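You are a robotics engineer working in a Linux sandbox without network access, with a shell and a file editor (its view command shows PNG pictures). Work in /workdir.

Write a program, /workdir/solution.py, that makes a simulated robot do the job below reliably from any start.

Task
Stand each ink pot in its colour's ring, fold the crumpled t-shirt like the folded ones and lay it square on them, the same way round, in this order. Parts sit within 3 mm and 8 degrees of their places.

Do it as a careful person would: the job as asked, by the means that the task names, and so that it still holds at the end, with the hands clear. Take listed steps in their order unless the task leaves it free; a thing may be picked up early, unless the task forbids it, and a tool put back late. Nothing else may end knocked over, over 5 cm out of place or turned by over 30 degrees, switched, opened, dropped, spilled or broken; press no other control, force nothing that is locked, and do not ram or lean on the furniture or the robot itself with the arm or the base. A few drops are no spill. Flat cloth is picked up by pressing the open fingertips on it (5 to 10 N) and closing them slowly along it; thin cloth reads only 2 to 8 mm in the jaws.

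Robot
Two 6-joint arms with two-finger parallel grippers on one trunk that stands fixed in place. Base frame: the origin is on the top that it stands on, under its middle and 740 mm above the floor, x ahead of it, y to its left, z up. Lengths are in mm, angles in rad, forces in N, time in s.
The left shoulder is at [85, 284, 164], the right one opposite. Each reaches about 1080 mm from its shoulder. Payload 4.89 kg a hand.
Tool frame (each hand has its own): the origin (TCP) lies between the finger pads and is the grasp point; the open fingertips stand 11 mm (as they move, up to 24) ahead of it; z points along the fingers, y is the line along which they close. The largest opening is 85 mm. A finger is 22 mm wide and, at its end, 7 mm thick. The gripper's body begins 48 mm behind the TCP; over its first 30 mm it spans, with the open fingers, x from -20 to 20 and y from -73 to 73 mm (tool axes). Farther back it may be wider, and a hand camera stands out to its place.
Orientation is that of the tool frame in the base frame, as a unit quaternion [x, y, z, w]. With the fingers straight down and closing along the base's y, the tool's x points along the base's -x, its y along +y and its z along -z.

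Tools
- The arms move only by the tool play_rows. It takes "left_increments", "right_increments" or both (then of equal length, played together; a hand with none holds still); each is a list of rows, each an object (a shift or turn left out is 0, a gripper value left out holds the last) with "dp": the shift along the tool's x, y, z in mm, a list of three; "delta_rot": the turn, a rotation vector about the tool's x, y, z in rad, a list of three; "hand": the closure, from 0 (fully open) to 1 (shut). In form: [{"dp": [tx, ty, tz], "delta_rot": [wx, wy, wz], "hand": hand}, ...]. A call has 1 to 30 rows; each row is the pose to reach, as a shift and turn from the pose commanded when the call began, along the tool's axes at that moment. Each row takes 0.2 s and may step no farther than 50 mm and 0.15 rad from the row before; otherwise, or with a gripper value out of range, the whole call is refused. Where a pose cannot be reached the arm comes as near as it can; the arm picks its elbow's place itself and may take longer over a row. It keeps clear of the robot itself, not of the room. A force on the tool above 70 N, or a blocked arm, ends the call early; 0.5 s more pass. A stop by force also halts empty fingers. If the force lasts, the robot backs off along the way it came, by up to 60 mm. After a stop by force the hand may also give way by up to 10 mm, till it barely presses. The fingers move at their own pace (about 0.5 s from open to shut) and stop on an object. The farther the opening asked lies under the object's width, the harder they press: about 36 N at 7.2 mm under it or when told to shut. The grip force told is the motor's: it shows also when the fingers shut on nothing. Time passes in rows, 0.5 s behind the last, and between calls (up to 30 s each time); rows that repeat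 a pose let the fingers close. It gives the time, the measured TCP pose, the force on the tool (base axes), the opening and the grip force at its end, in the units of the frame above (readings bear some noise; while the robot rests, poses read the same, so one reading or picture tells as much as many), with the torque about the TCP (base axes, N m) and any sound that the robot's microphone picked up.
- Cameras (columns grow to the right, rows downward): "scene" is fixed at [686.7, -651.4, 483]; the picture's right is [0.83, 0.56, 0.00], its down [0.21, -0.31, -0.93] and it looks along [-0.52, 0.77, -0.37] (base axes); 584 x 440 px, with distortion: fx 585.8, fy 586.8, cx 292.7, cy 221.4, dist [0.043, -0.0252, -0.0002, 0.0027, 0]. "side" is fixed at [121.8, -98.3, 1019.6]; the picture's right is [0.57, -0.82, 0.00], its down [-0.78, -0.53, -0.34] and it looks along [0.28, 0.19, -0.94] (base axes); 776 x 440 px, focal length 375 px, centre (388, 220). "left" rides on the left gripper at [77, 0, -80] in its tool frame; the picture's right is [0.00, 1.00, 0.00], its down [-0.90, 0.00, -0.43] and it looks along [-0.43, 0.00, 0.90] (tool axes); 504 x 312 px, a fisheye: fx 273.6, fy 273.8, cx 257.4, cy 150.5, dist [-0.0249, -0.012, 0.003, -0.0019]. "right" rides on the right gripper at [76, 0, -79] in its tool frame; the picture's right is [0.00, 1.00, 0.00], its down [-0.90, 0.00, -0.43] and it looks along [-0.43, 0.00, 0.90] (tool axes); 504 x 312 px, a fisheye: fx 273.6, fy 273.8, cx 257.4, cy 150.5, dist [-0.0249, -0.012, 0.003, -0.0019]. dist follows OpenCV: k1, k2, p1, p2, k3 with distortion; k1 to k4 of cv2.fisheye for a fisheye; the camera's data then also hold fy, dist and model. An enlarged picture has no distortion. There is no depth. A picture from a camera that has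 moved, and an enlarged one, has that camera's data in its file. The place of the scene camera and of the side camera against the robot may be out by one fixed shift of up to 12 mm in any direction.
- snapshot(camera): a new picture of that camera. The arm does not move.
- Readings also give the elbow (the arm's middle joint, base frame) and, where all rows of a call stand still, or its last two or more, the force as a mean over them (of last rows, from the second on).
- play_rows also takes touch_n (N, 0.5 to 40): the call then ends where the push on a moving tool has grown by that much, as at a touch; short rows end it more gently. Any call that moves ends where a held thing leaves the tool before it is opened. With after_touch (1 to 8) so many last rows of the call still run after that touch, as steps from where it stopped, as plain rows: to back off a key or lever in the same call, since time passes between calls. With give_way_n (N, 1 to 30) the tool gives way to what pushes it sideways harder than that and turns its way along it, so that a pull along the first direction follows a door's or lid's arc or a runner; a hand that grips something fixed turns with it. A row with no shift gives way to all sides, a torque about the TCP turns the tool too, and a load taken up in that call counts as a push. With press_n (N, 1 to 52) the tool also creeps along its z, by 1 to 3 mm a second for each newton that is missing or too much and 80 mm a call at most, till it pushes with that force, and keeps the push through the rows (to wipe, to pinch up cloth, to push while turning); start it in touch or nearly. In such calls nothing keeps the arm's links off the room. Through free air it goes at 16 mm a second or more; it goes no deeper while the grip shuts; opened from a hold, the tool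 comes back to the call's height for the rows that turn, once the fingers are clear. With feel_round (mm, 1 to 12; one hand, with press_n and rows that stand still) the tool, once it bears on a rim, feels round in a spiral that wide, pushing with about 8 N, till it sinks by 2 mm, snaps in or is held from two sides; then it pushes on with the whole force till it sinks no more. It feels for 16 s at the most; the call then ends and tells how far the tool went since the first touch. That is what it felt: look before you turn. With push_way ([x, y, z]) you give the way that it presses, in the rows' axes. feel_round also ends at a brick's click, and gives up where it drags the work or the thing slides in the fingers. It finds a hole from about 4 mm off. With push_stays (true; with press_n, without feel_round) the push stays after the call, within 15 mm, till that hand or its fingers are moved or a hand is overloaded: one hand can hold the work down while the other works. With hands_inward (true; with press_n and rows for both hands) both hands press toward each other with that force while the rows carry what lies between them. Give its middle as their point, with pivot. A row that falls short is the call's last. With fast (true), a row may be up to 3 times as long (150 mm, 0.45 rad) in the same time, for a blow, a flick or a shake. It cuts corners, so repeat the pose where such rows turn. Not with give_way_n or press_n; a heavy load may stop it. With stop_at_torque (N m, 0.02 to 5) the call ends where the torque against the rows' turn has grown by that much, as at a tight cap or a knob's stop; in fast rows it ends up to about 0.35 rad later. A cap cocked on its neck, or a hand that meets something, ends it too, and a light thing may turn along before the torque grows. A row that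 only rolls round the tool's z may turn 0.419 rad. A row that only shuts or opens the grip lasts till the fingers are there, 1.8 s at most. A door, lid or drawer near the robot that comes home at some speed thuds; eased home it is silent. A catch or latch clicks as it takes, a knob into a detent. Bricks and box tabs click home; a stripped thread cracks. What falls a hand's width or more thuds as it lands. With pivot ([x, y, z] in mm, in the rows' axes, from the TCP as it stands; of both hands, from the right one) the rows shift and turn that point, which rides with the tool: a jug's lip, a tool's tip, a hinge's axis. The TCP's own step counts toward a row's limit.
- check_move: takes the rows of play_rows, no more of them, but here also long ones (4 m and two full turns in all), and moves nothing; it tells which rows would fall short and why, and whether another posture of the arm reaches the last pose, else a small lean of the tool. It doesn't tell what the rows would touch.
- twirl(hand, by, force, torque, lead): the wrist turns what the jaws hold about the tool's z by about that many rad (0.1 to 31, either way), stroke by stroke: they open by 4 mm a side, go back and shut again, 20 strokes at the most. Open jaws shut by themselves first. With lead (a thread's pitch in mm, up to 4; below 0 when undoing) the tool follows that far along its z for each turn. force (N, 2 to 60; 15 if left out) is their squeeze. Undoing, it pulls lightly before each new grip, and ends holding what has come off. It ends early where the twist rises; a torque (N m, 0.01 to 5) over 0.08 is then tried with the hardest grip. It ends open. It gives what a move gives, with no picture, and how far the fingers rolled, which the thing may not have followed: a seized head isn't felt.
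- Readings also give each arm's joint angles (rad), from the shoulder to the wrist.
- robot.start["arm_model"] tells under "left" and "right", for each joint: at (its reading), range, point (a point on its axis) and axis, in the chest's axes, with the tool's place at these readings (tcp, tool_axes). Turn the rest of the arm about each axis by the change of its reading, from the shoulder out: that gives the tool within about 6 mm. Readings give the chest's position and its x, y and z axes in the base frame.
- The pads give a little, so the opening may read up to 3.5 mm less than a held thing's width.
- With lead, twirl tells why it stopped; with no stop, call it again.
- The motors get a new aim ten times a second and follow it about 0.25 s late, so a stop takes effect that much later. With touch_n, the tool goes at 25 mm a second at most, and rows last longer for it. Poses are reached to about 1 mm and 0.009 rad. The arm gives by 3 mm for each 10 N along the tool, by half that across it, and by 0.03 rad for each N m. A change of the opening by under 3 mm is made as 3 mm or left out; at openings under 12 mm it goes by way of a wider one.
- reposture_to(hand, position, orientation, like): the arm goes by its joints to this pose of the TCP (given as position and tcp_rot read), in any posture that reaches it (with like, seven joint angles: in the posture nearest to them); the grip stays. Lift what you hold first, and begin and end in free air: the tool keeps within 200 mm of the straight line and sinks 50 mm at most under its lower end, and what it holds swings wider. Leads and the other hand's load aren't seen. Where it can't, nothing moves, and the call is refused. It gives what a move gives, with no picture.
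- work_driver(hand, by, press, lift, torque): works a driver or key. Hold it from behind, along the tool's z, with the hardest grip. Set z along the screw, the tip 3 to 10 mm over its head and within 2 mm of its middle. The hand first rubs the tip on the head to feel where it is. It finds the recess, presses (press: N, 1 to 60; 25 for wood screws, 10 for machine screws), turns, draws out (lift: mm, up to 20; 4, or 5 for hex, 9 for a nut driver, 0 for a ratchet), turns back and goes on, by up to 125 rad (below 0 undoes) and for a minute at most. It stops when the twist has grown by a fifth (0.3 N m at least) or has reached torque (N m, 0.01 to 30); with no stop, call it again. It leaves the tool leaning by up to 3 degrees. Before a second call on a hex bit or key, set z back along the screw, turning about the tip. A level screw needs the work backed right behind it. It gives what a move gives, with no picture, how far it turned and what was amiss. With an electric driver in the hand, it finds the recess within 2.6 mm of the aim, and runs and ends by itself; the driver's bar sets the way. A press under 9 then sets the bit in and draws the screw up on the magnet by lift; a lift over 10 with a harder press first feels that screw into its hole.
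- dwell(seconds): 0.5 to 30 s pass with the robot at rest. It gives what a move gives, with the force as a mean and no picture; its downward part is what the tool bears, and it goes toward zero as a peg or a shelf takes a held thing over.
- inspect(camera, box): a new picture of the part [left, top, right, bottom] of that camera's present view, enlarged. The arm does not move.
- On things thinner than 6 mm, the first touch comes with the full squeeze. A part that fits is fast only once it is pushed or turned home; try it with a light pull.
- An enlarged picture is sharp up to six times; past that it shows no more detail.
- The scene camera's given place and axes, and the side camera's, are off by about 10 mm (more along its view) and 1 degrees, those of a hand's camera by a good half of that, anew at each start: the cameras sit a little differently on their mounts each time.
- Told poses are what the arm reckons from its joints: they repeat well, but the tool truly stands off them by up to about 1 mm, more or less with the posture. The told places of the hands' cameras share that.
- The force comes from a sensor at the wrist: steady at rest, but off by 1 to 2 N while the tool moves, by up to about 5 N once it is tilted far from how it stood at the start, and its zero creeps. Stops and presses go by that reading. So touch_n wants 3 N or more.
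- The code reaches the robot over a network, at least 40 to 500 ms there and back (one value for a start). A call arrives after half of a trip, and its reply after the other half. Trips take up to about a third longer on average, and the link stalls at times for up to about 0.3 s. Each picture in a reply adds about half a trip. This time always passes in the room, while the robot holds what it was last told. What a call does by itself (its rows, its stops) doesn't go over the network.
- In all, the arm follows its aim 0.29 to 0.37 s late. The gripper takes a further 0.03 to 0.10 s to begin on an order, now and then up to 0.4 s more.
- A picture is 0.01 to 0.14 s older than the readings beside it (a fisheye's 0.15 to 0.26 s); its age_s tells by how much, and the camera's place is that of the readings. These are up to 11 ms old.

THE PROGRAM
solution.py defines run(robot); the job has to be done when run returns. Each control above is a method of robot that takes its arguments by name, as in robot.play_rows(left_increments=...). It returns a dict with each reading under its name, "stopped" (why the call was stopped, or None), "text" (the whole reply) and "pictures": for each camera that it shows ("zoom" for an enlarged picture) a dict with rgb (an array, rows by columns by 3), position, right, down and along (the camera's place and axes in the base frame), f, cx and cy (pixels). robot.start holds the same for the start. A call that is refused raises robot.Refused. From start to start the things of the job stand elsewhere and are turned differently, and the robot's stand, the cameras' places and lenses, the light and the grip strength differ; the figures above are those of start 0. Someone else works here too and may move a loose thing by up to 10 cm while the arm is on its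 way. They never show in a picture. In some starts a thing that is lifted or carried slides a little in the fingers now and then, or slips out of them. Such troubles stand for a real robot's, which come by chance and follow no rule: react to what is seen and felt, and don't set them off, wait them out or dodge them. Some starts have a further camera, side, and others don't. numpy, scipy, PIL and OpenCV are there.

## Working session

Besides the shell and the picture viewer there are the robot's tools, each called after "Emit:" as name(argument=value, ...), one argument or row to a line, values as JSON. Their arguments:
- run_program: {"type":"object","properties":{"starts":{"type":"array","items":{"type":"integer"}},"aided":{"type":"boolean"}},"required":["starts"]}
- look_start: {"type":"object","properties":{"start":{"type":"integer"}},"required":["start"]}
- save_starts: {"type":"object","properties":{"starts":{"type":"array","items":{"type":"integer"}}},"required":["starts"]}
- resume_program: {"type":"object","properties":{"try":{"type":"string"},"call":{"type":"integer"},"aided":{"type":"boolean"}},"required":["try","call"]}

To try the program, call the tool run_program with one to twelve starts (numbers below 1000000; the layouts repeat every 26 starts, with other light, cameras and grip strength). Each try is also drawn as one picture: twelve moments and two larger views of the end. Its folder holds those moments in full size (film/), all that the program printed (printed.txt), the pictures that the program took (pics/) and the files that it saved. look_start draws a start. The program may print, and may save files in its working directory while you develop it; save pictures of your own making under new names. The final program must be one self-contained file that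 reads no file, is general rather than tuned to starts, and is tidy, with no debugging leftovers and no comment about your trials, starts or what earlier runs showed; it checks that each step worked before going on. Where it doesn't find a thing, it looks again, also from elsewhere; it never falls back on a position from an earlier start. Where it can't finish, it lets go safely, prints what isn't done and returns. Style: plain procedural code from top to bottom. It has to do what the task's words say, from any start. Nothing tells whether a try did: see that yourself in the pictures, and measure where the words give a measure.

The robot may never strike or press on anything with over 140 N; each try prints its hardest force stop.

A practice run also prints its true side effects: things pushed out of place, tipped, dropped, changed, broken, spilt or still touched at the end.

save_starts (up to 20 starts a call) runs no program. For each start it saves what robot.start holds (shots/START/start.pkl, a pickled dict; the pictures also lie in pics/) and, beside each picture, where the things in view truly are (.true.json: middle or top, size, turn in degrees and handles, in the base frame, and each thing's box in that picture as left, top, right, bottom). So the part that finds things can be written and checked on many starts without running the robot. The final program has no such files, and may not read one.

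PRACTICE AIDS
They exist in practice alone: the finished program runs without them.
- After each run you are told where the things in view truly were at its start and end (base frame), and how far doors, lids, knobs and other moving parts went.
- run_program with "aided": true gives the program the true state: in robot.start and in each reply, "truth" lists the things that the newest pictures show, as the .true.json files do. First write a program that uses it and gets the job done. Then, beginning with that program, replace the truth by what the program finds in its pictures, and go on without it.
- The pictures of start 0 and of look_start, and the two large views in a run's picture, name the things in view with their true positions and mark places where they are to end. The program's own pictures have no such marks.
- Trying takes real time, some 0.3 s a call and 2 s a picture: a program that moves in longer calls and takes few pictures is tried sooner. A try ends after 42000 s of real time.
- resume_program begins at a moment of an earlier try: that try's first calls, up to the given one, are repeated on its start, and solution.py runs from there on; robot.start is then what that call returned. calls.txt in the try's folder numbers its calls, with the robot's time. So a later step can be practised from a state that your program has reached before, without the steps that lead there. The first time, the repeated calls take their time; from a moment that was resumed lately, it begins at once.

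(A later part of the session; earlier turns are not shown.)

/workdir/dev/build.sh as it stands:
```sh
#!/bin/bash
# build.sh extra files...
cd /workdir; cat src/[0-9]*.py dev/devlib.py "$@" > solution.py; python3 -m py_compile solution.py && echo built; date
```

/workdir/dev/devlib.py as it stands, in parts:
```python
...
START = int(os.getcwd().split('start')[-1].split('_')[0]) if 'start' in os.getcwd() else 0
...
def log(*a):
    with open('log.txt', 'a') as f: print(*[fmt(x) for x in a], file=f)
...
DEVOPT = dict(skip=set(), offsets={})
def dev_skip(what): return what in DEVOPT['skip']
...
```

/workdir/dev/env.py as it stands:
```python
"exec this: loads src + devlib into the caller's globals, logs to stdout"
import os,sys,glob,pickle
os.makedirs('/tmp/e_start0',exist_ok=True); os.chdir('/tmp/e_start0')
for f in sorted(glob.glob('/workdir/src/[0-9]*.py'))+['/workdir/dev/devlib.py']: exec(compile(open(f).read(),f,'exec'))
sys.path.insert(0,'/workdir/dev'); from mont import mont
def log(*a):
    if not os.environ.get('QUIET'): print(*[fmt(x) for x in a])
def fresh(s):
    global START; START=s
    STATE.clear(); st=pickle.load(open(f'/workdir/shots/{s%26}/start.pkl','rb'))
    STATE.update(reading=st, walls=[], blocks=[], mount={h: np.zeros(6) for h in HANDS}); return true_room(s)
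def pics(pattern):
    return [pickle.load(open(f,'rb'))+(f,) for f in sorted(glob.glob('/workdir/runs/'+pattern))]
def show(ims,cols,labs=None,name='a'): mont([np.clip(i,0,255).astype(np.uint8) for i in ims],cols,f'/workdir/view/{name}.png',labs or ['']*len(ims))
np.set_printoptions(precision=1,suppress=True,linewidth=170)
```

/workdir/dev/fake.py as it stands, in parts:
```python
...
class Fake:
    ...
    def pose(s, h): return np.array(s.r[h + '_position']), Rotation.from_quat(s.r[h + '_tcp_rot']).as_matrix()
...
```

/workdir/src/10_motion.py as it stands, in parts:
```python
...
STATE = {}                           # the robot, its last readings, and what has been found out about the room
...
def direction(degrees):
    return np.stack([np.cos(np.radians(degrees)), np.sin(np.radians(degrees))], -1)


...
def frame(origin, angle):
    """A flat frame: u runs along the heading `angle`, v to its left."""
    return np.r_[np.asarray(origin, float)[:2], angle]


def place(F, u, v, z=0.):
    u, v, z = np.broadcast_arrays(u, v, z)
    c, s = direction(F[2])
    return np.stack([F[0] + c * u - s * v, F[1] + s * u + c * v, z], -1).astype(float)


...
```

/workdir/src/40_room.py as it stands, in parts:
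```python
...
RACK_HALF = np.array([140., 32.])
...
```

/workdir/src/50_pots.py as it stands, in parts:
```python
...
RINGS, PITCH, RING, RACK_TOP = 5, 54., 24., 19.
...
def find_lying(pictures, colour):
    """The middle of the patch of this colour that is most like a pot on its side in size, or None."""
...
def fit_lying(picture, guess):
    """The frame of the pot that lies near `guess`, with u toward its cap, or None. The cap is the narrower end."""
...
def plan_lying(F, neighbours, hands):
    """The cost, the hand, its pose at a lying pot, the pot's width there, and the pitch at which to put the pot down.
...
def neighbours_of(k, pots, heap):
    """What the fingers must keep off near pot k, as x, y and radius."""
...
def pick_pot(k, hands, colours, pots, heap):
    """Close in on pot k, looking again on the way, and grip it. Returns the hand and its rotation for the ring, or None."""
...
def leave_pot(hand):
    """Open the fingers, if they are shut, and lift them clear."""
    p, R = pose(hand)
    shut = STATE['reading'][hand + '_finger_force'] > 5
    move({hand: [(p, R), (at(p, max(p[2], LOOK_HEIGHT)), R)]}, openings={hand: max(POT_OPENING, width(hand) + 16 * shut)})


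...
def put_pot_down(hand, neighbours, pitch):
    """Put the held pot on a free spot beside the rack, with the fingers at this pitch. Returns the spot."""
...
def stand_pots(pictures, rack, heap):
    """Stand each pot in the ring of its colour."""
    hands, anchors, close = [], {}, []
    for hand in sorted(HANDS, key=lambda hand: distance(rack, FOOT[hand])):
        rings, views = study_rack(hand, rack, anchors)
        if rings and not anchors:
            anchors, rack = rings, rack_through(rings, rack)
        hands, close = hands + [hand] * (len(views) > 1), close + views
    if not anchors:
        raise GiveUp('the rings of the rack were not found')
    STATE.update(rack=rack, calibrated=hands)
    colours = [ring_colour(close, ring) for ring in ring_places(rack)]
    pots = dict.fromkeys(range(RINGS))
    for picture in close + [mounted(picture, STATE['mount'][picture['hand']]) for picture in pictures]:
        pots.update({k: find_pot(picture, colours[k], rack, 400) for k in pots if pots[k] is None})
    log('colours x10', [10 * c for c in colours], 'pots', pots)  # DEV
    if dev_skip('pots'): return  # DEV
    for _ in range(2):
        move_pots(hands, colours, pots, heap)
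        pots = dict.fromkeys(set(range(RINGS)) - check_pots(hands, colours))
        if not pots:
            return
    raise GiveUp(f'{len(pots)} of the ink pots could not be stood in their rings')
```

```bash
cd /workdir; for r in runs/036_* runs/035_*; do echo -n "$r $(grep -o 'real=[0-9]*' $r/log.txt | tail -1) $(grep -o ' t=[0-9.]*' $r/log.txt | tail -1) "; stat -c '%y' $r/my/001_survey.png | cut -c12-19 | tr '\n' ' '; stat -c '%y' $r/log.txt | cut -c12-19; done; cat src/60_cloth.py
```

```text
runs/036_start50 real=682  t=169.2 00:48:58 01:00:11
runs/036_start54 real=244  t=68.8 00:48:58 00:52:52
runs/036_start55 real=1078  t=270.3 00:49:01 01:06:49
runs/036_start56 real=882  t=221.3 00:48:57 01:03:29
runs/036_start59 real=1335  t=335.0 00:48:09 01:10:12
runs/036_start60 real=889  t=213.2 00:48:12 01:02:49
runs/036_start62 real=862  t=203.3 00:48:55 01:03:06
runs/036_start65 real=1254  t=320.9 00:48:11 01:08:53
runs/036_start74 real=800  t=172.5 00:48:58 01:02:09
runs/036_start78 real=876  t=206.1 00:48:10 01:02:35
runs/036_start83 real=902  t=211.4 00:48:10 01:03:02
runs/036_start87 real=1508  t=384.7 00:48:09 01:13:07
runs/035_start48 real=66  t=18.1 22:48:04 22:49:02
runs/035_start57 real=68  t=18.4 22:48:08 22:49:07
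runs/035_start58 real=3178  t=374.5 22:48:07 23:40:59
runs/035_start61 real=2889  t=336.1 22:48:04 23:36:04


# ---------------------------------------------------------------- seeing cloth

PIXEL = 1.5                          # mm, in the views from above that outlines are taken from
LENGTH, BODY, CUFF = 430., 157., 110.    # the shirt's length and half width, and how far below the collar the cuffs begin


def cloth_patch(pictures, middle, z, keep_off=()):
    """The patch of cloth about `middle`, put together from these pictures: its points, its outline (anticlockwise),
    how vivid it is at each point, and the share of the outline that was in plain view. None if there is no cloth."""
    offsets = np.arange(-340, 340, PIXEL)
    grid = place(frame(middle, 0), offsets[:, None], offsets[None])[..., :2]
    free = np.all([on_table(grid) > -5] + [outside(grid, F, half) > 6 for F, half in keep_off], axis=0)
    cloth, known, vivid = np.zeros(free.shape, bool), np.zeros(free.shape, bool), np.zeros(free.shape)
    for picture in pictures:
        rgb, seen = plan_view(picture, frame(middle, 0), offsets, offsets, z)
        new = ndimage.binary_erosion(seen, iterations=3) & ~known
        cloth[new] = cloth_mask(rgb, seen & free, PIXEL)[new]
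        vivid[new] = np.linalg.norm(tints(rgb)[0] - [0.04, -0.07], axis=2)[new]
        known |= new
    labels, count = ndimage.label(ndimage.binary_fill_holes(cloth))
    if not count:
        return None
    mask = labels == 1 + np.argmax(ndimage.sum(np.exp(-(offsets[:, None] ** 2 + offsets ** 2) / 150 ** 2), labels, range(1, count + 1)))
    j, i = max(cv2.findContours(mask.astype(np.uint8), cv2.RETR_EXTERNAL, cv2.CHAIN_APPROX_NONE)[0], key=len)[:, 0].T
    outline = grid[i, j]
    turning = cv2.contourArea(outline.astype(np.float32), True)
    return {'points': grid[mask], 'outline': outline[::1 if turning > 0 else -1], 'vivid': vivid[mask],
            'plain': ndimage.binary_erosion(known, iterations=3)[i, j].mean(), 'area': mask.sum() * PIXEL ** 2}


def find_sleeves(outline):
    """The sleeves are the lobes at both ends of the longest stretch of outline without a notch, which is the shoulder line.
    Returns a pinch (x, y, closing) on the left and on the right one, as seen from the shoulders; or None."""
    hull = np.sort(cv2.convexHull(outline.astype(np.float32), returnPoints=False)[:, 0])
    notches = []
    for a, b in zip(hull, np.r_[hull[1:], hull[0] + len(outline)]):
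        stretch = outline[np.arange(a, b + 1) % len(outline)]
        depths = local(frame(stretch[0], heading(stretch[-1] - stretch[0])), stretch)[:, 1]
        if depths.max() > 20:
            notches.append((a, b))
    if len(notches) < 2:
        return None
    before, after = max(zip(notches, notches[1:] + notches[:1]), key=lambda pair: (pair[1][0] - pair[0][1]) % len(outline))
    shoulders = np.roll(outline, -before[1], 0)[:(after[0] - before[1]) % len(outline) + 1]
    pinches = []
    for line, inward in ((shoulders, 90), (shoulders[::-1], -90)):
        # The pinch goes across the sleeve's upper edge, a little short of the corner of the cuff.
        near = line[:np.argmax(np.linalg.norm(line - line[0], axis=1) > 90) + 1]
        corner = np.argmax(near @ direction(heading(near[-1] - near[len(near) // 2]) - 1.45 * inward))
        upper = line[corner:][np.linalg.norm(line[corner:] - line[corner], axis=1) < 42]
        across = heading(upper[-1] - upper[0]) + inward
        pinches.append(np.r_[upper.mean(0) + 15 * direction(across), across])
    return pinches


def find_pile(patch):
    """The pile's frame, with u toward the collar, and its half sides."""
    middle, sides, angle = cv2.minAreaRect(patch['outline'].astype(np.float32))
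    F, half = frame(middle, angle + 90 * (sides[1] > sides[0])), np.array([max(sides), min(sides)]) / 2
    q = local(F, patch['points'])
    # The neck is scooped out of the collar end, and the print lies toward the other.
    scoops = [(side * q[abs(abs(q[:, 1]) - 55) < 15, 0]).max() - (side * q[abs(q[:, 1]) < 15, 0]).max() for side in (1, -1)]
    printed = (patch['vivid'] > 0.35) & (abs(q) < half - 20).all(1)
    votes = (scoops[0] - scoops[1]) / 8 - (q[printed, 0].mean() / 25 if printed.sum() > 100 else 0)
    log('pile', F, 2 * half, 'scoops', scoops, 'votes x10', 10 * votes)  # DEV
    return frame(F, F[2] + 180 * (votes < 0)), half


def print_area(patch):
    """How much of the print on the shirt's front shows, in square mm."""
    return (patch['vivid'] > 0.35).sum() * PIXEL ** 2


def look_at_cloth(middle, axis, radius, z=4., keep_off=None, hands=HANDS):
    """Look down on the cloth within `radius` of a place, from further sides while part of its outline is hidden. Returns its patch."""
    height, lead = max(2.15 * radius, 380), 8
    views = [(*viewpoint(hand, middle, axis + turn, height, lead), hand) for hand in hands for turn in (0, 90, 180, 270)]
    views = [(cost + 12 * (hand != 'left') + abs(wrap(heading(-view[1][:, 0]) - outward(hand, middle))) / 15, view, hand) for cost, view, hand in views]
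    pictures, patch = [], None
    for cost, view, hand in sorted(views, key=lambda option: option[0])[:3]:
        if cost > 130 or patch is not None and patch['plain'] > 0.97:
            break
        travel_alone(hand, view, opening=OPENING)
        lens = STATE['robot'].start['pictures'][hand]
        column, row, half = lens['cx'], lens['cy'] - lens['f'] * np.radians(lead), 1.1 * lens['f'] * np.arctan(radius / height)
        box = np.clip([column - half, row - half, column + half, row + half], 0, lens['rgb'].shape[1::-1] * 2)
        pictures.append(take(hand, None if pictures else [int(edge) for edge in box]))
        patch = cloth_patch(pictures, middle, z, [block[:2] for block in STATE['blocks']] if keep_off is None else keep_off)
        log('look', hand, cost, patch and (patch['area'] / 100, 100 * patch['plain'])); true_shirt(); dev_outline(pictures[0], patch, z)  # DEV
    if patch is None:
        raise GiveUp('the cloth is not to be seen')
    return dict(patch, picture=pictures[0])


def match_camera(hand, heap):
    """Find how a camera that saw too little of the rack sits on its mount: it has to see the heap's outline where the other one does."""
    tag('match')  # DEV
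    anchor, patch = [look_at_cloth(heap, outward(h, heap), 210, 8., hands=[h]) for h in (other_hand(hand), hand)]
    nearest = spatial.cKDTree(anchor['outline']).query
    pixels = project(patch['picture'], np.c_[patch['outline'], np.full(len(patch['outline']), 8.)][::5])

    def misses(mount):
        return np.r_[0.15 * nearest(on_plane(mounted(patch['picture'], mount), pixels, 8.)[:, :2])[0], 0.4 * mount / MOUNT_PLAY]

    fit = optimize.least_squares(misses, np.zeros(6), loss='soft_l1', f_scale=0.4, diff_step=0.05, x_scale=MOUNT_PLAY)
    log('match', fit.x[:3], 10 * fit.x[3:], 'median miss x10', 10 * np.median(fit.fun[:-6]) / 0.15)  # DEV
    if (abs(fit.x) < 3 * MOUNT_PLAY).all():
        STATE['mount'][hand] = fit.x


def extent(q, axis, at_, band=3.):
    """The least and greatest coordinate along `axis` of the points whose other coordinate is near `at_`."""
    off = abs(q[:, 1 - axis] - at_)
    near = q[off <= max(band, off.min()), axis]
    return np.array([near.min(), near.max()])


def edge_at(q, axis, end, stations):
    """Where the low (0) or high (1) edge along `axis` lies, over these stations of the other coordinate."""
    return float(np.median([extent(q, axis, station)[end] for station in stations]))


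def hem_corners(patch, F):
    """The left and the right corner of the hem, which lies toward low u."""
    q = local(F, patch['outline'])
    corners = [q[np.argmax(side * q[:, 1] - 1.2 * q[:, 0])] for side in (1, -1)]
    q = local(F, patch['points'])
    # A corner may be rounded or tucked in: go by the edges that meet in it.
    return [place(F, edge_at(q, 0, 0, v - side * np.arange(8, 26, 4)), edge_at(q, 1, (side + 1) // 2, u + np.arange(8, 26, 4)))[:2]
            for side, (u, v) in zip((1, -1), corners)]


def collar_tips(q):
    """The two points, left and right of the neck, at which the shirt reaches farthest along u."""
    halves = [q[side * q[:, 1] >= min(10, (side * q[:, 1]).max())] for side in (1, -1)]
    return np.array([half[half[:, 0] > half[:, 0].max() - 5].mean(0) + [2, 0] for half in halves])


def shirt_frame(patch, F):
    """The frame of a shirt that lies at full length, roughly as F: u toward the collar, the origin between its tips.
    Also returns the u of the hem."""
    for _ in range(2):
        q = local(F, patch['points'])
        hem, tips = edge_at(q, 0, 0, np.arange(-60, 61, 20)), collar_tips(q)
        collar = tips.mean(0)
        stations = hem + np.arange(40, 221, 20)
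        edges = np.array([extent(q, 1, u) for u in stations])
        lopsided = 1.4 * BODY < np.median(np.diff(edges)) < 1.78 * BODY             # only the left side is folded in: go by its fold
        trust = 0 if lopsided else 0.1 + 2 * (80 < tips[0, 1] - tips[1, 1] < 150)
        slope, offset = np.polyfit(np.r_[stations, collar[0]], np.r_[edges[:, 1] if lopsided else edges.mean(1), collar[1]], 1, w=[1] * len(stations) + [trust])
        F = frame(place(F, collar[0], offset + slope * collar[0] if trust else collar[1]), F[2] + np.degrees(np.arctan(slope)))
    log('frame', F, 'hem', hem - collar[0], 'tips', tips, 'edges', [extent(q, 1, u) for u in collar[0] - np.array([40, 100, 200, 300, 390])])  # DEV
    return F, hem - collar[0]


def side_holds(patch, F, side, line):
    """Where to take one side of the spread shirt: at the hem and at the cuff, each as u and the edge's distance from the middle."""
    q = local(F, patch['points']) * [1, side]
    flap = q[q[:, 1] > min(line + 10, q[:, 1].max() - 10)]
    return [(u, extent(q, 1, u, 7)[1]) for u in (min(flap[:, 0].min() + 20, -LENGTH + 60), -CUFF)]


def has_moved(hand, patch, spot):
    """Whether the cloth about this spot now lies otherwise than its patch says, as the hand's camera sees it from close by."""
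    offsets = np.arange(-90, 90, PIXEL)
    rgb, seen = plan_view(take(hand), frame(spot, 0), offsets, offsets, 5.)
    cells = np.round((patch['points'] - spot[:2] + 90) / PIXEL).astype(int)
    was = np.zeros(seen.shape, bool)
    was[tuple(cells[((cells >= 0) & (cells < len(offsets))).all(1)].T)] = True
    grid = place(frame(spot, 0), offsets[:, None], offsets[None])
    seen &= np.all([on_table(grid) > 0] + [outside(grid, F, half) > top for F, half, top in STATE['blocks']], axis=0)
    near = ndimage.binary_erosion(seen, iterations=4) & (np.hypot(offsets[:, None], offsets) < 60)
    differs = opened(near & (cloth_mask(rgb, seen, PIXEL) != closed(was, 1)), 9 / PIXEL)
    log('   moved?', differs.sum() * PIXEL ** 2, 'of', near.sum() * PIXEL ** 2)  # DEV
    return differs.sum() > 0.2 * near.sum()
```

```bash
cd /workdir; cat src/70_tracks.py src/80_shirt.py
```

```text
# ---------------------------------------------------------------- the fingertips' tracks, and where there is room for them

HEM, SLEEVE = 137., 203.             # half the spans at which the shirt is held by its hem and by its sleeves
HOLD = 74.                           # a folded shirt is held this far to each side of its middle, just inside its folds
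PAY_OUT = 50.                        # the last leg of a fold, along which the open jaws lay the edge flat
# Waypoints (u, z). The shirt is swung so that its hem lands first; it is laid more slowly once it hangs from the hem.
SWING = [(110, 376), (0, 366), (-115, 346), (-115, 276), (-65, 191), (-5, 116), (55, 56), (100, 21), (120, 12)]
SWUNG_HEM = -140.
LAY = [(70, 455), (255, 440), (265, 425), (185, 385), (-5, 195), (-195, 14)]


def abreast(F, waypoints, half, closing):
    """Waypoints (u, z) for two hands side by side, their fingers closing at this angle to u."""
    return [[np.r_[place(F, u, side * half, z), F[2] + closing] for side in (1, -1)] for u, z in waypoints]


def weave(pairs, spacing=90.):
    """Two tracks through pairs of waypoints, with further ones where the pair goes far or turns much."""
    pairs = np.array(pairs, float)
    middles, halves = pairs[:, :, :3].mean(1), (pairs[:, 0, :3] - pairs[:, 1, :3]) / 2
    turns = np.unwrap(np.degrees(np.arctan2(halves[:, 1], halves[:, 0])), period=360)
    twists = np.unwrap(pairs[:, :, 3] - turns[:, None], period=180, axis=0)
    states = np.c_[middles, np.hypot(halves[:, 0], halves[:, 1]), halves[:, 2], turns, twists]
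    filled = [states[0]]
    for a, b in zip(states, states[1:]):
        count = int(np.ceil(max(np.linalg.norm(b[:3] - a[:3]) / spacing, abs(b[5] - a[5]) / 20, 0.1)))
        filled += [a + (b - a) * (n + 1) / count for n in range(count)]
    return [[np.r_[s[:3] + side * at(s[3] * direction(s[5]), s[4]), s[5] + s[6 + k]] for s in filled] for k, side in enumerate((1, -1))]


def frame_between(left, right):
    return frame((np.asarray(left)[:2] + right[:2]) / 2, heading(np.asarray(left)[:2] - right[:2]) - 90)


def sleeve_tracks(pinches, F):
    """Lift by the sleeves, spread them, and swing the shirt down onto F."""
    start = frame_between(*pinches)
    pairs = [[np.r_[x, y, z, closing] for x, y, closing in pinches] for z in (0.5, 45)]
    return weave(pairs + abreast(start, [(20, 150)], 160, 90) + abreast(start, [(0, 360)], SLEEVE - 25, 90) + abreast(F, SWING, SLEEVE, 90))


def hem_tracks(corners, F):
    """Lift by the corners of the hem till the shirt hangs free, and lay it flat on F."""
    start = frame_between(*corners)
    half = distance(*corners) / 2 - 15
    return weave(abreast(start, [(14, 0.5)], half, 0) + abreast(start, [(20, 60)], (half + HEM) / 2, 0)
                 + abreast(start, [(20, 200), (40, 330), (80, 450)], HEM, 0) + abreast(F, LAY, HEM, 0))


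def side_tracks(F, side, holds, line):
    """Fold one side over at `line` from the middle. holds: (u, distance of the edge from the middle) for each hand."""
    crease = line + 14                                          # the closing fingers draw the shirt this much toward them
    tracks = []
    for u, edge in holds:
        reach = max(edge - 14 - crease, 10)
        arch = [(1, 0.5), (0.6, 0.5 * reach + 8), (0, 0.8 * reach + 10), (-0.6, 0.5 * reach + 14), (-0.95, 14)]
        tracks.append([np.r_[place(F, u, side * (crease + share * reach), z), F[2] + 90] for share, z in arch])
    return tracks


def half_tracks(F, holds, length):
    """Fold the hem up onto the shoulders, so that this length is left. holds: (u, v) of the hem's edge at the left and the right hand."""
    crease, tracks = -length - 10, []                           # the closing fingers draw the shirt toward them
    for hem, v in holds:
        reach = crease - hem - 16
        arch = [(1, -1.5), (0.7, 0.45 * reach + 10), (0, 0.85 * reach + 10), (-0.7, 0.45 * reach + 25), (-0.95, 28), (-0.95 - PAY_OUT / reach, 28)]
        tracks.append([np.r_[place(F, crease - share * reach, v, z), F[2]] for share, z in arch])
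    return weave(list(zip(*tracks)))


def packet_tracks(F, pile, half, top):
    """Lift the folded shirt by its fold, at the origin of F, and lay it on the pile so that its underside comes on top."""
    hang = 2 * half[0] - 20
    lift = [(17, 3), (20, 60), (40, 170), (70, top + hang + 35)]
    lay = [(half[0] + 18, top + hang + 35), (half[0] + 16, top + hang + 2), (half[0] - 20, top + hang - 25), (37 - half[0], top + 26),
           (37 - half[0] - PAY_OUT, top + 32)]
    return weave(abreast(F, lift, HOLD, 0) + abreast(frame(pile, pile[2] + 180), [(-u, z) for u, z in lay], HOLD, 0))


def free_frames(lies, sweeps):
    """Frames all over the top at which the points `lies` (u, half width) are on it, and nothing stands in the rectangles `sweeps`
    (u from, u to, half width). Each comes with a cost for the margin that it lacks."""
    obstacles = [at(centre, radius) for centre, radius in ((FOOT['left'], 80), (FOOT['right'], 80), ((0, 0), 60), ((-80, 0), 45))]
    for F, half, _ in STATE['blocks']:
        obstacles += list(place(F, *np.meshgrid(*[np.linspace(-h, h, 6) for h in half]), 10.).reshape(-1, 3))
    obstacles = np.array(obstacles)
    grid = place(BASE, *np.meshgrid(np.arange(100, 800, 15), np.arange(-400, 601, 15))).reshape(-1, 3)[:, :2]
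    frames = []
    for angle in range(-180, 180, 10):
        corners = np.array([place(frame((0, 0), angle), u, side * half)[:2] for u, half in lies for side in (1, -1)])
        margins = [on_table(grid[:, None] + corners).min(1)]
        for low, high, half in sweeps:
            swept = frame((low + high) / 2 * direction(angle), angle)
            margins.append((outside(obstacles[:, :2] - grid[:, None], swept, [(high - low) / 2, half]) - obstacles[:, 2]).min(1))
        frames += [(crowding(margin).sum(), frame(xy, angle)) for xy, margin in zip(grid, np.transpose(margins)) if margin.min() > 0]
    return frames


def strain(tracks):
    """A rough measure of how ill two tracks suit the arms."""
    tracks = np.array(tracks)[:, ::2, :2]
    costs = []
    for hands in (HANDS, HANDS[::-1]):
        spans = np.linalg.norm(tracks - [[FOOT[hand][:2]] for hand in hands], axis=2)
        apart = (tracks[0] - tracks[1]) @ unit(FOOT[hands[0]][:2] - FOOT[hands[1]][:2])
        costs.append(np.mean(np.maximum(spans - 700, 0) ** 2 + 3 * np.maximum(370 - spans, 0) ** 2) + np.mean(np.maximum(60 - apart, 0) ** 2))
    return min(costs) + 3 * np.mean(np.maximum(260 - np.linalg.norm(tracks, axis=2), 0) ** 2)


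def best_frame(frames, steps, tries):
    """The frame at which the arms can best follow all the tracks that steps(frame) gives: first among frames that lie well apart,
    then among the neighbours of the best."""
    best, tried = (1e9, None), []

    def apart(F, other):
        return distance(F, other) + 2.5 * abs(wrap(F[2] - other[2]))

    for spacing in (50, 20, 10):
        if spacing == 50:
            order = sorted(frames, key=lambda option: 20 * option[0] + sum(strain(tracks) for tracks in steps(option[1])))
        else:
            order = [] if best[1] is None else sorted(frames, key=lambda option: apart(option[1], best[1]))
        count = len(tried) + (tries if spacing == 50 else tries // 3)
        for total, F in order:
            if len(tried) < count and all(apart(F, other) > spacing for other in tried):
                tried.append(F)
                for tracks in steps(F):
                    total += 2 * len(tracks[0]) + plan_grips(tracks, 12, best[0] - total)[0] if total < best[0] else 0
                log('   frame', F, total)  # DEV
                if total < best[0]:
                    best = total, F
    log('BEST', best, 'of', len(frames))  # DEV
    if best[1] is None:
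        raise GiveUp('there is no place where both arms can work the t-shirt and bring it to the pile')
    return best[1]


def choose_places(pinches, pile, half, top):
    """Where to swing the shirt down, and where to lay it flat for folding."""
    def hem_of(F, u):
        return [place(F, u, side * (HEM + 15))[:2] for side in (1, -1)]

    def folding(F):
        holds = [(20 - LENGTH / 2, BODY - 5), (LENGTH / 2 - CUFF, BODY + 35)]
        return ([side_tracks(F, side, holds, half[1]) for side in (1, -1)]
                + [half_tracks(frame(place(F, LENGTH / 2, 0), F[2]), [(-LENGTH - 8, HOLD), (-LENGTH - 8, -HOLD)], 2 * half[0]), packet_tracks(F, pile, half, top), hem_tracks(hem_of(F, SWUNG_HEM), F)])

    end = LENGTH / 2
    frames = free_frames([(-end, BODY + 10), (end - 90, SLEEVE - 12), (end, 70)], [(-end - 15, end + 55, BODY + 20), (30, end + 30, SLEEVE + 15)])
    flat = best_frame(frames, folding, 48)
    frames = free_frames([(SWUNG_HEM - 20, BODY + 10), (130, SLEEVE - 10)], [(SWUNG_HEM - 50, 160, BODY + 25), (30, 160, SLEEVE + 20)])
    frames = [(cost, F) for cost, F in frames if abs(wrap(F[2] - flat[2])) < 100]
    return best_frame(frames, lambda F: [sleeve_tracks(pinches, F), hem_tracks(hem_of(F, SWUNG_HEM), flat)], 24), flat


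# ---------------------------------------------------------------- handling the shirt

PILE_TOP = 42.


def holds_cloth(hand):
    return width(hand) > 0.8


def pinch(tracks, patch, opening, thickness=0.8):
    """Pinch the cloth's edge where the two tracks begin, unless it no longer lies as `patch` says. A hand that gets less than
    `thickness` tries again, deeper. Returns hand -> poses along the tracks, or None if the cloth is not held."""
    cost, plan = plan_grips(tracks)
    log('plan', cost, plan and {h: [np.r_[p, 57 * R[:2, 2]].round().astype(int).tolist() for p, R in (v[0], v[-1])] for h, v in plan.items()})  # DEV
    plan and why_room(rows_through(plan, {hand: poses[0] for hand, poses in plan.items()}))  # DEV
    if plan is None or room_of(plan) < TIGHT:
        raise GiveUp('the arms have no room to work the t-shirt where it lies')
    grips = {hand: poses[0] for hand, poses in plan.items()}
    if travel({hand: raised(grip, 50) for hand, grip in grips.items()}, 100, dict.fromkeys(HANDS, opening)):
        return None
    # After a fresh look that this check asked for, the look counts.
    STATE['looked again'] = not STATE['looked again'] and has_moved('left', patch, grips['left'][0])
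    if STATE['looked again']:
        return None
    if dev_skip('cloth'): raise GiveUp('DEV STOP')  # DEV
    for deeper in (0., 1.5):
        play({hand: [raised(grip, z - deeper) for z in (25, 10, 5, 0, 1.5)] for hand, grip in grips.items()}, {hand: [None] * 4 + [0] for hand in grips})
        grips = {hand: grip for hand, grip in grips.items() if width(hand) <= (0.8 if deeper else thickness)}
        if not grips:
            return plan
        move({hand: [raised(grip, 3), raised(grip, 30)] for hand, grip in grips.items()}, openings=dict.fromkeys(grips, opening + 8))
    let_go(opening)
    return None


def follow(plan, part, step=45., **options):
    """Carry the cloth along part of a plan. Returns whether both hands got there and still hold it."""
    why = move({hand: poses[part] for hand, poses in plan.items()}, step, **options)
    return not why and all(holds_cloth(hand) for hand in HANDS)


def let_go(opening=38.):
    jaws(HANDS, opening)
    move({hand: [raised(pose(hand), 35)] for hand in HANDS})


def set_down():
    """After a mishap: lower whatever is still held onto the table, and let go of it."""
    for hand in filter(holds_cloth, HANDS):
        move({hand: [(at(pose(hand)[0], min(pose(hand)[0][2], 110)), pose(hand)[1])]}, 40)
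    let_go()


def swing_down(patch, pinches, F):
    """Take the heap by its sleeves, and swing it down face down with the hem in the open."""
    plan = pinch(sleeve_tracks(pinches, F), patch, 48)
    if plan is None:
        return False
    swing = len(SWING) - 1
    done = follow(plan, slice(1, -swing))
    dev_scene('hang')  # DEV
    done = done and follow(plan, slice(-swing, None), 149, fast=True)
    let_go(45) if done else set_down()
    return done


def lay_flat(patch, F, flat):
    plan = pinch(hem_tracks(hem_corners(patch, F), flat), patch, 34)
    if plan is None:
        return False
    done = follow(plan, slice(1, None))
    let_go(40) if done else set_down()
    return done


def pay_out(plan, opening):
    """Open the jaws and go on to the plan's end, so that the edge that stood between them is laid flat; then lift them."""
    jaws(HANDS, opening)
    move({hand: [poses[-1], raised(poses[-1], 35)] for hand, poses in plan.items()}, [18, 48])


def look_at_pile(near):
    """The pile's frame and half sides. It and the rack are then kept clear of."""
    tag('pile')  # DEV
    for attempt in range(3):
        patch = look_at_cloth(near, outward('left', near) + 45 * attempt, 165 + 50 * attempt, PILE_TOP - 4, keep_off=[])
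        near, half = find_pile(patch)
        if patch['area'] > 0.88 * 4 * half.prod() and patch['plain'] > 0.9:
            STATE['blocks'] = [(STATE['rack'], RACK_HALF, POT_TOP + SEAT), (near, half, PILE_TOP)]
            return near, half
    raise GiveUp('the pile is not to be seen clearly')


def look_at_shirt(F, u):
    return look_at_cloth(place(F, u, 0), F[2], 255)


def lies_flat(patch, F, hem):
    """Whether the shirt shows its whole length, and its whole width below the sleeves."""
    q = local(F, patch['points'])
    edges = np.array([extent(q, 1, u) for u in hem + np.arange(40, 221, 30)])
    log('   flat? hem', hem, 'edges', edges.T, 'printed', print_area(patch))  # DEV
    return abs(hem + LENGTH) < 25 and abs(abs(edges) - BODY).max() < 22


def spread_shirt(heap, pile, half):
    """Turn the heap into a shirt that lies flat on its face. Returns its patch and its frame."""
    for attempt in range(5):
        tag('heap')  # DEV
        patch = look_at_cloth(heap, outward('left', heap) + 45 * attempt, 255 if attempt else 190, 8.)
        heap, pinches = patch['points'].mean(0), find_sleeves(patch['outline'])
        if pinches is None:
            continue
        where, flat = choose_places(pinches, pile, half, PILE_TOP)
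        dev_keep(swung=where, flat=flat, pile=pile, half=half)  # DEV
        if not swing_down(patch, pinches, where):
            continue
        for _ in range(5):
            tag('flat' if where is flat else 'swung')  # DEV
            patch = look_at_shirt(where, 0)
            heap = patch['points'].mean(0)
            if where is flat:
                F, hem = shirt_frame(patch, flat)
                if print_area(patch) > 300:
                    break
                if lies_flat(patch, F, hem):
                    return patch, F
            if lay_flat(patch, where, flat):
                where = flat
    raise GiveUp('the t-shirt could not be spread out')


def fold_side(patch, F, side, line):
    """Fold one side in at `line` from the middle. Returns the new patch and frame."""
    tag('side')  # DEV
    for _ in range(4):
        holds = side_holds(patch, F, side, line)
        log('holds', holds)  # DEV
        plan = pinch(side_tracks(F, side, holds, line), patch, 34)
        if plan is not None:
            let_go(34) if follow(plan, slice(1, None), 30) else set_down()
        patch = look_at_shirt(F, -LENGTH / 2)
        F, _ = shirt_frame(patch, F)
        if (side * local(F, patch['points'])[:, 1]).max() < line + 30:
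            return patch, F
    raise GiveUp('a side of the t-shirt could not be folded in')


def fold_in_half(patch, F, length):
    """Fold the hem up, so that this length is left. Returns the new patch."""
    tag('half')  # DEV
    for _ in range(4):
        F, _ = shirt_frame(patch, F)
        dev_keep(F=F, patch=patch)  # DEV
        q = local(F, patch['points'])
        vs = extent(q, 1, q[:, 0].min() + 35, 8)[::-1] - [16, -16]
        plan = pinch(half_tracks(F, [(edge_at(q, 0, 0, v + np.arange(-9, 10, 3)), v) for v in vs], length), patch, 42)
        done = plan is not None and follow(plan, slice(1, -1), 40)
        pay_out(plan, 26) if done else set_down()
        patch = look_at_cloth(place(F, -length / 2, 0), F[2], 170, 12.) if done else look_at_shirt(F, -LENGTH / 2)
        log('packet', local(F, patch['points']).min(0), local(F, patch['points']).max(0))  # DEV
        if np.ptp(local(F, patch['points'])[:, 0]) < length + 40:
            return patch, F
    raise GiveUp('the t-shirt could not be folded in half')


def lay_on_pile(patch, F, pile, half):
    tag('packet')  # DEV
    for _ in range(4):
        q = local(F, patch['points'])
        middle = extent(q, 1, q[:, 0].min() + 40, 20).mean()
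        creases = [place(F, edge_at(q, 0, 0, middle + side * np.arange(HOLD - 25, HOLD + 6, 5)), middle + side * HOLD) for side in (1, -1)]
        dev_keep(F=F, patch=patch, creases=creases)  # DEV
        plan = pinch(packet_tracks(frame_between(*creases), pile, half, PILE_TOP), patch, 48, 6)
        if plan is not None:
            if not follow(plan, slice(1, -1), 40):
                raise GiveUp('the folded t-shirt was lost on its way to the pile')
            pay_out(plan, 34)
            return
        patch = look_at_cloth(patch['points'].mean(0), F[2], 230, 12.)
    raise GiveUp('the folded t-shirt could not be picked up')


def fold_shirt(heap, pile):
    if len(STATE['calibrated']) == 1:
        match_camera(other_hand(STATE['calibrated'][0]), heap)
    pile, half = look_at_pile(pile)
    patch, F = spread_shirt(heap, pile, half)
    for side in (1, -1):
        patch, F = fold_side(patch, F, side, half[1] - 2)
    pile, half = look_at_pile(pile)
    patch, F = fold_in_half(patch, F, 2 * half[0] + 4)
    lay_on_pile(patch, F, pile, half)
    tag('end')  # DEV
    q = local(pile, look_at_cloth(pile, pile[2], 175, PILE_TOP + 8, keep_off=[])['points'])
    log('end', q.min(0), q.max(0), half); dev_end(pile)  # DEV
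    if (abs(q) - half).max() > 25:
        raise GiveUp('the folded t-shirt does not lie square on the pile')
```

```bash
cd /workdir; python3 - <<'EOF'
def sub(f, a, b):
    s=open(f).read(); assert s.count(a)==1,(f,a,s.count(a)); open(f,'w').write(s.replace(a,b))
sub('src/50_pots.py',"    if dev_skip('pots'): return  # DEV\n","    if dev_skip('pots'): return  # DEV\n    dev_topple(hands, colours, pots, heap)  # DEV\n")
open('dev/devlib.py','a').write('''def dev_topple(hands, colours, pots, heap):
    done = []
    for k in DEVOPT.get('topple', ()):
        if pots[k] is None: continue
        STATE['blocks'] = [(STATE['rack'], RACK_HALF, RACK_TOP)] + [(frame(p, 0), 12., 54.) for n, p in pots.items() if n != k and p is not None]
        grip = pick_pot(k, hands, colours, pots, heap)
        if grip:
            pitch = np.degrees(np.arcsin(pose(grip[0])[1][2, 0]))
            pots[k] = put_pot_down(grip[0], neighbours_of(k, pots, heap), pitch - 55 if pitch > -5 else pitch + 55); leave_pot(grip[0]); done.append(k)
    pots.update(dict.fromkeys(done)); done and log('TOPPLED', done)
''')
EOF
cat > dev/b37.py <<'EOF'
DEVOPT['end'] = True
if START in (108, 112, 114):
    DEVOPT['skip'] = {'shirt'}; DEVOPT['topple'] = {108: (0, 1, 3), 112: (2, 4, 0), 114: (4, 3, 1)}[START]
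EOF
cat > /tmp/t2.py <<'EOF'
exec(open('/workdir/dev/env.py').read())
T=fresh(55); U=direction(T[2]); STATE['edges']=[(U,U@place(T,570,0)[:2])]+STATE['walls'][1:]; STATE['rack']=frame(place(T,377,-175),T[2])
P=pics('036_start55/my/*.pkl')
S=[p for p,r,t,f in P[13:20]]
NAMES=dict(black=np.zeros(2),teal=direction(179.),green=direction(-125.),orange=direction(-62.),red=direction(-10.))
for k in NAMES:
    t0=time.time(); print(k,find_lying(S,NAMES[k]),P[14][2][k+' ink pot']['centre'],time.time()-t0)
for p,r,t,f in P:
    if f[-14:-4] in ('my/031_pot','my/032_pot','my/041_pot','my/042_pot','y/033_ring','017_search'):
        t0=time.time(); F=fit_lying(p,np.array([160.,-190])); print(f[-14:],F,time.time()-t0)
pots={0:np.array([152.,-198]),1:np.array([215.,-232])}; STATE['blocks']=[(STATE['rack'],RACK_HALF,RACK_TOP),(frame(pots[1],0),12.,54.)]
for F in [frame(pots[0],a) for a in (0,60,120,180,240,300)]+[frame(place(STATE['rack'],0,v),a) for v in (50,120) for a in (0,45,90,180,270)]:
    pots[0]=F[:2]; c,h,(p,R),size,pitch=plan_lying(F,neighbours_of(0,pots,np.zeros((0,2))),['right','left']); print(F,round(c),h,p,round(np.degrees(np.arcsin(R[2,0]))),size,pitch)
EOF
export OMP_NUM_THREADS=1; python3 /tmp/t2.py; dev/build.sh dev/b37.py; python3 dev/fake.py 104 2>&1 | tail -5
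```

```text
lying [257.0, -152.0] unlike x100 8.5
black [ 257. -152.] [262.0, -157.0, 25.0] 0.39894628524780273
lying None unlike x100 70.0
teal None [273.0, -325.0, 30.0] 0.39987802505493164
lying [214.0, -239.0] unlike x100 18.1
green [ 214. -239.] [215.0, -232.0, 25.0] 0.39800047874450684
lying [221.2, -71.5] unlike x100 66.3
orange [221.2 -71.5] [215.0, -76.0, 25.0] 0.3977208137512207
lying [150.3, -199.1] unlike x100 16.3
red [ 150.3 -199.1] [152.0, -198.0, 16.0] 0.39331889152526855
  lies [151.0, -201.0, 72.0] score x10 29.5 agree 87.1 widths x10 [-31.0, -22.0, -15.0, -1.0, -15.0, -13.0, 3.0, 11.0, 2.0, -1.0, 4.0, 13.0, 14.0, 11.0, 10.0, -16.0, -27.0, -21.0, -17.0, -15.0, -16.0, -18.0]
017_search.pkl [ 151. -201.   72.] 0.3760042190551758
  lies [151.0, -199.0, 76.0] score x10 29.8 agree 95.2 widths x10 [-5.0, 2.0, 0.0, -20.0, -5.0, 12.0, 25.0, 26.0, 22.0, 18.0, 22.0, 19.0, 19.0, 22.0, 22.0, -5.0, -7.0, -11.0, -4.0, -2.0, -3.0, -2.0]
my/031_pot.pkl [ 151. -199.   76.] 0.360440731048584
  lies [150.0, -201.0, 76.0] score x10 29.5 agree 83.9 widths x10 [-18.0, 6.0, 13.0, 9.0, -2.0, -2.0, 20.0, 31.0, 25.0, 27.0, 29.0, 32.0, 31.0, 32.0, 29.0, 8.0, 1.0, 3.0, -5.0, 1.0, 5.0, 5.0]
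my/032_pot.pkl [ 150. -201.   76.] 0.3350365161895752
  lies [152.0, -194.0, 68.0] score x10 28.3 agree 64.5 widths x10 [-4.0, 6.0, 7.0, 4.0, -5.0, 30.0, 35.0, 29.0, 31.0, 38.0, 40.0, 45.0, 17.0, 19.0, 7.0, -35.0, 14.0, 10.0, 13.0, 14.0, 13.0, 8.0]
y/033_ring.pkl None 0.32279396057128906
  lies [152.0, -196.0, 72.0] score x10 30.0 agree 100.0 widths x10 [-8.0, -9.0, -8.0, -8.0, 7.0, 7.0, -3.0, 6.0, 14.0, 9.0, 9.0, 6.0, -4.0, 2.0, -8.0, -18.0, -19.0, -17.0, -15.0, -15.0, -15.0, -15.0]
my/041_pot.pkl [ 152. -196.   72.] 0.31585073471069336
  lies [152.0, -196.0, 76.0] score x10 29.5 agree 93.5 widths x10 [-2.0, -2.0, -3.0, 4.0, 0.0, 18.0, 20.0, -7.0, 16.0, 16.0, 15.0, 16.0, -9.0, -6.0, -15.0, -6.0, -10.0, -9.0, -10.0, -9.0, -9.0, -12.0]
my/042_pot.pkl [ 152. -196.   76.] 0.317777156829834
[ 152. -198.    0.] 144 right [ 152.  -185.3   29.2] 32 49.0 -32
[ 152. -198.   60.] 0 right [ 155.5 -192.    27.7] 45 32.0 45
[ 152. -198.  120.] 109 right [ 148.5 -192.    27.7] 45 32.0 45
[ 152. -198.  180.] 133 left [ 145.  -198.    27.7] 45 32.0 45
[ 152. -198.  240.] 122 right [ 158.4 -187.    29.2] 32 32.0 -32
[ 152. -198.  300.] 301 right [ 145.6 -187.    29.2] 32 32.0 -32
[ 327. -275.    0.] 124 right [ 327. -275.   27.] 0 49.0 0
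[ 327. -275.   45.] 161 right [ 331.9 -270.1   27.7] 45 32.0 45
[ 327. -275.   90.] 56 right [ 327.  -272.3   29.2] -32 32.0 -58
[ 327. -275.  180.] 124 right [ 327. -275.   27.] 0 49.0 0
[ 327. -275.  270.] 125 right [ 327.  -262.3   29.2] 32 32.0 -32
[ 327. -205.    0.] 0 right [ 334.  -205.    27.7] 45 32.0 45
[ 327. -205.   45.] 0 right [ 331.9 -200.1   27.7] 45 32.0 45
[ 327. -205.   90.] 0 right [ 327.  -198.    27.7] 45 32.0 45
[ 327. -205.  180.] 90 right [ 327. -205.   27.] 0 49.0 0
[ 327. -205.  270.] 14 left [ 327.  -207.7   29.2] -32 32.0 -58
built
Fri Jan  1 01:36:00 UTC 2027
Done: the ink pots stand in their rings, and the t-shirt lies folded on the pile.
104 time 285.2 stage 6 cpu 56
```

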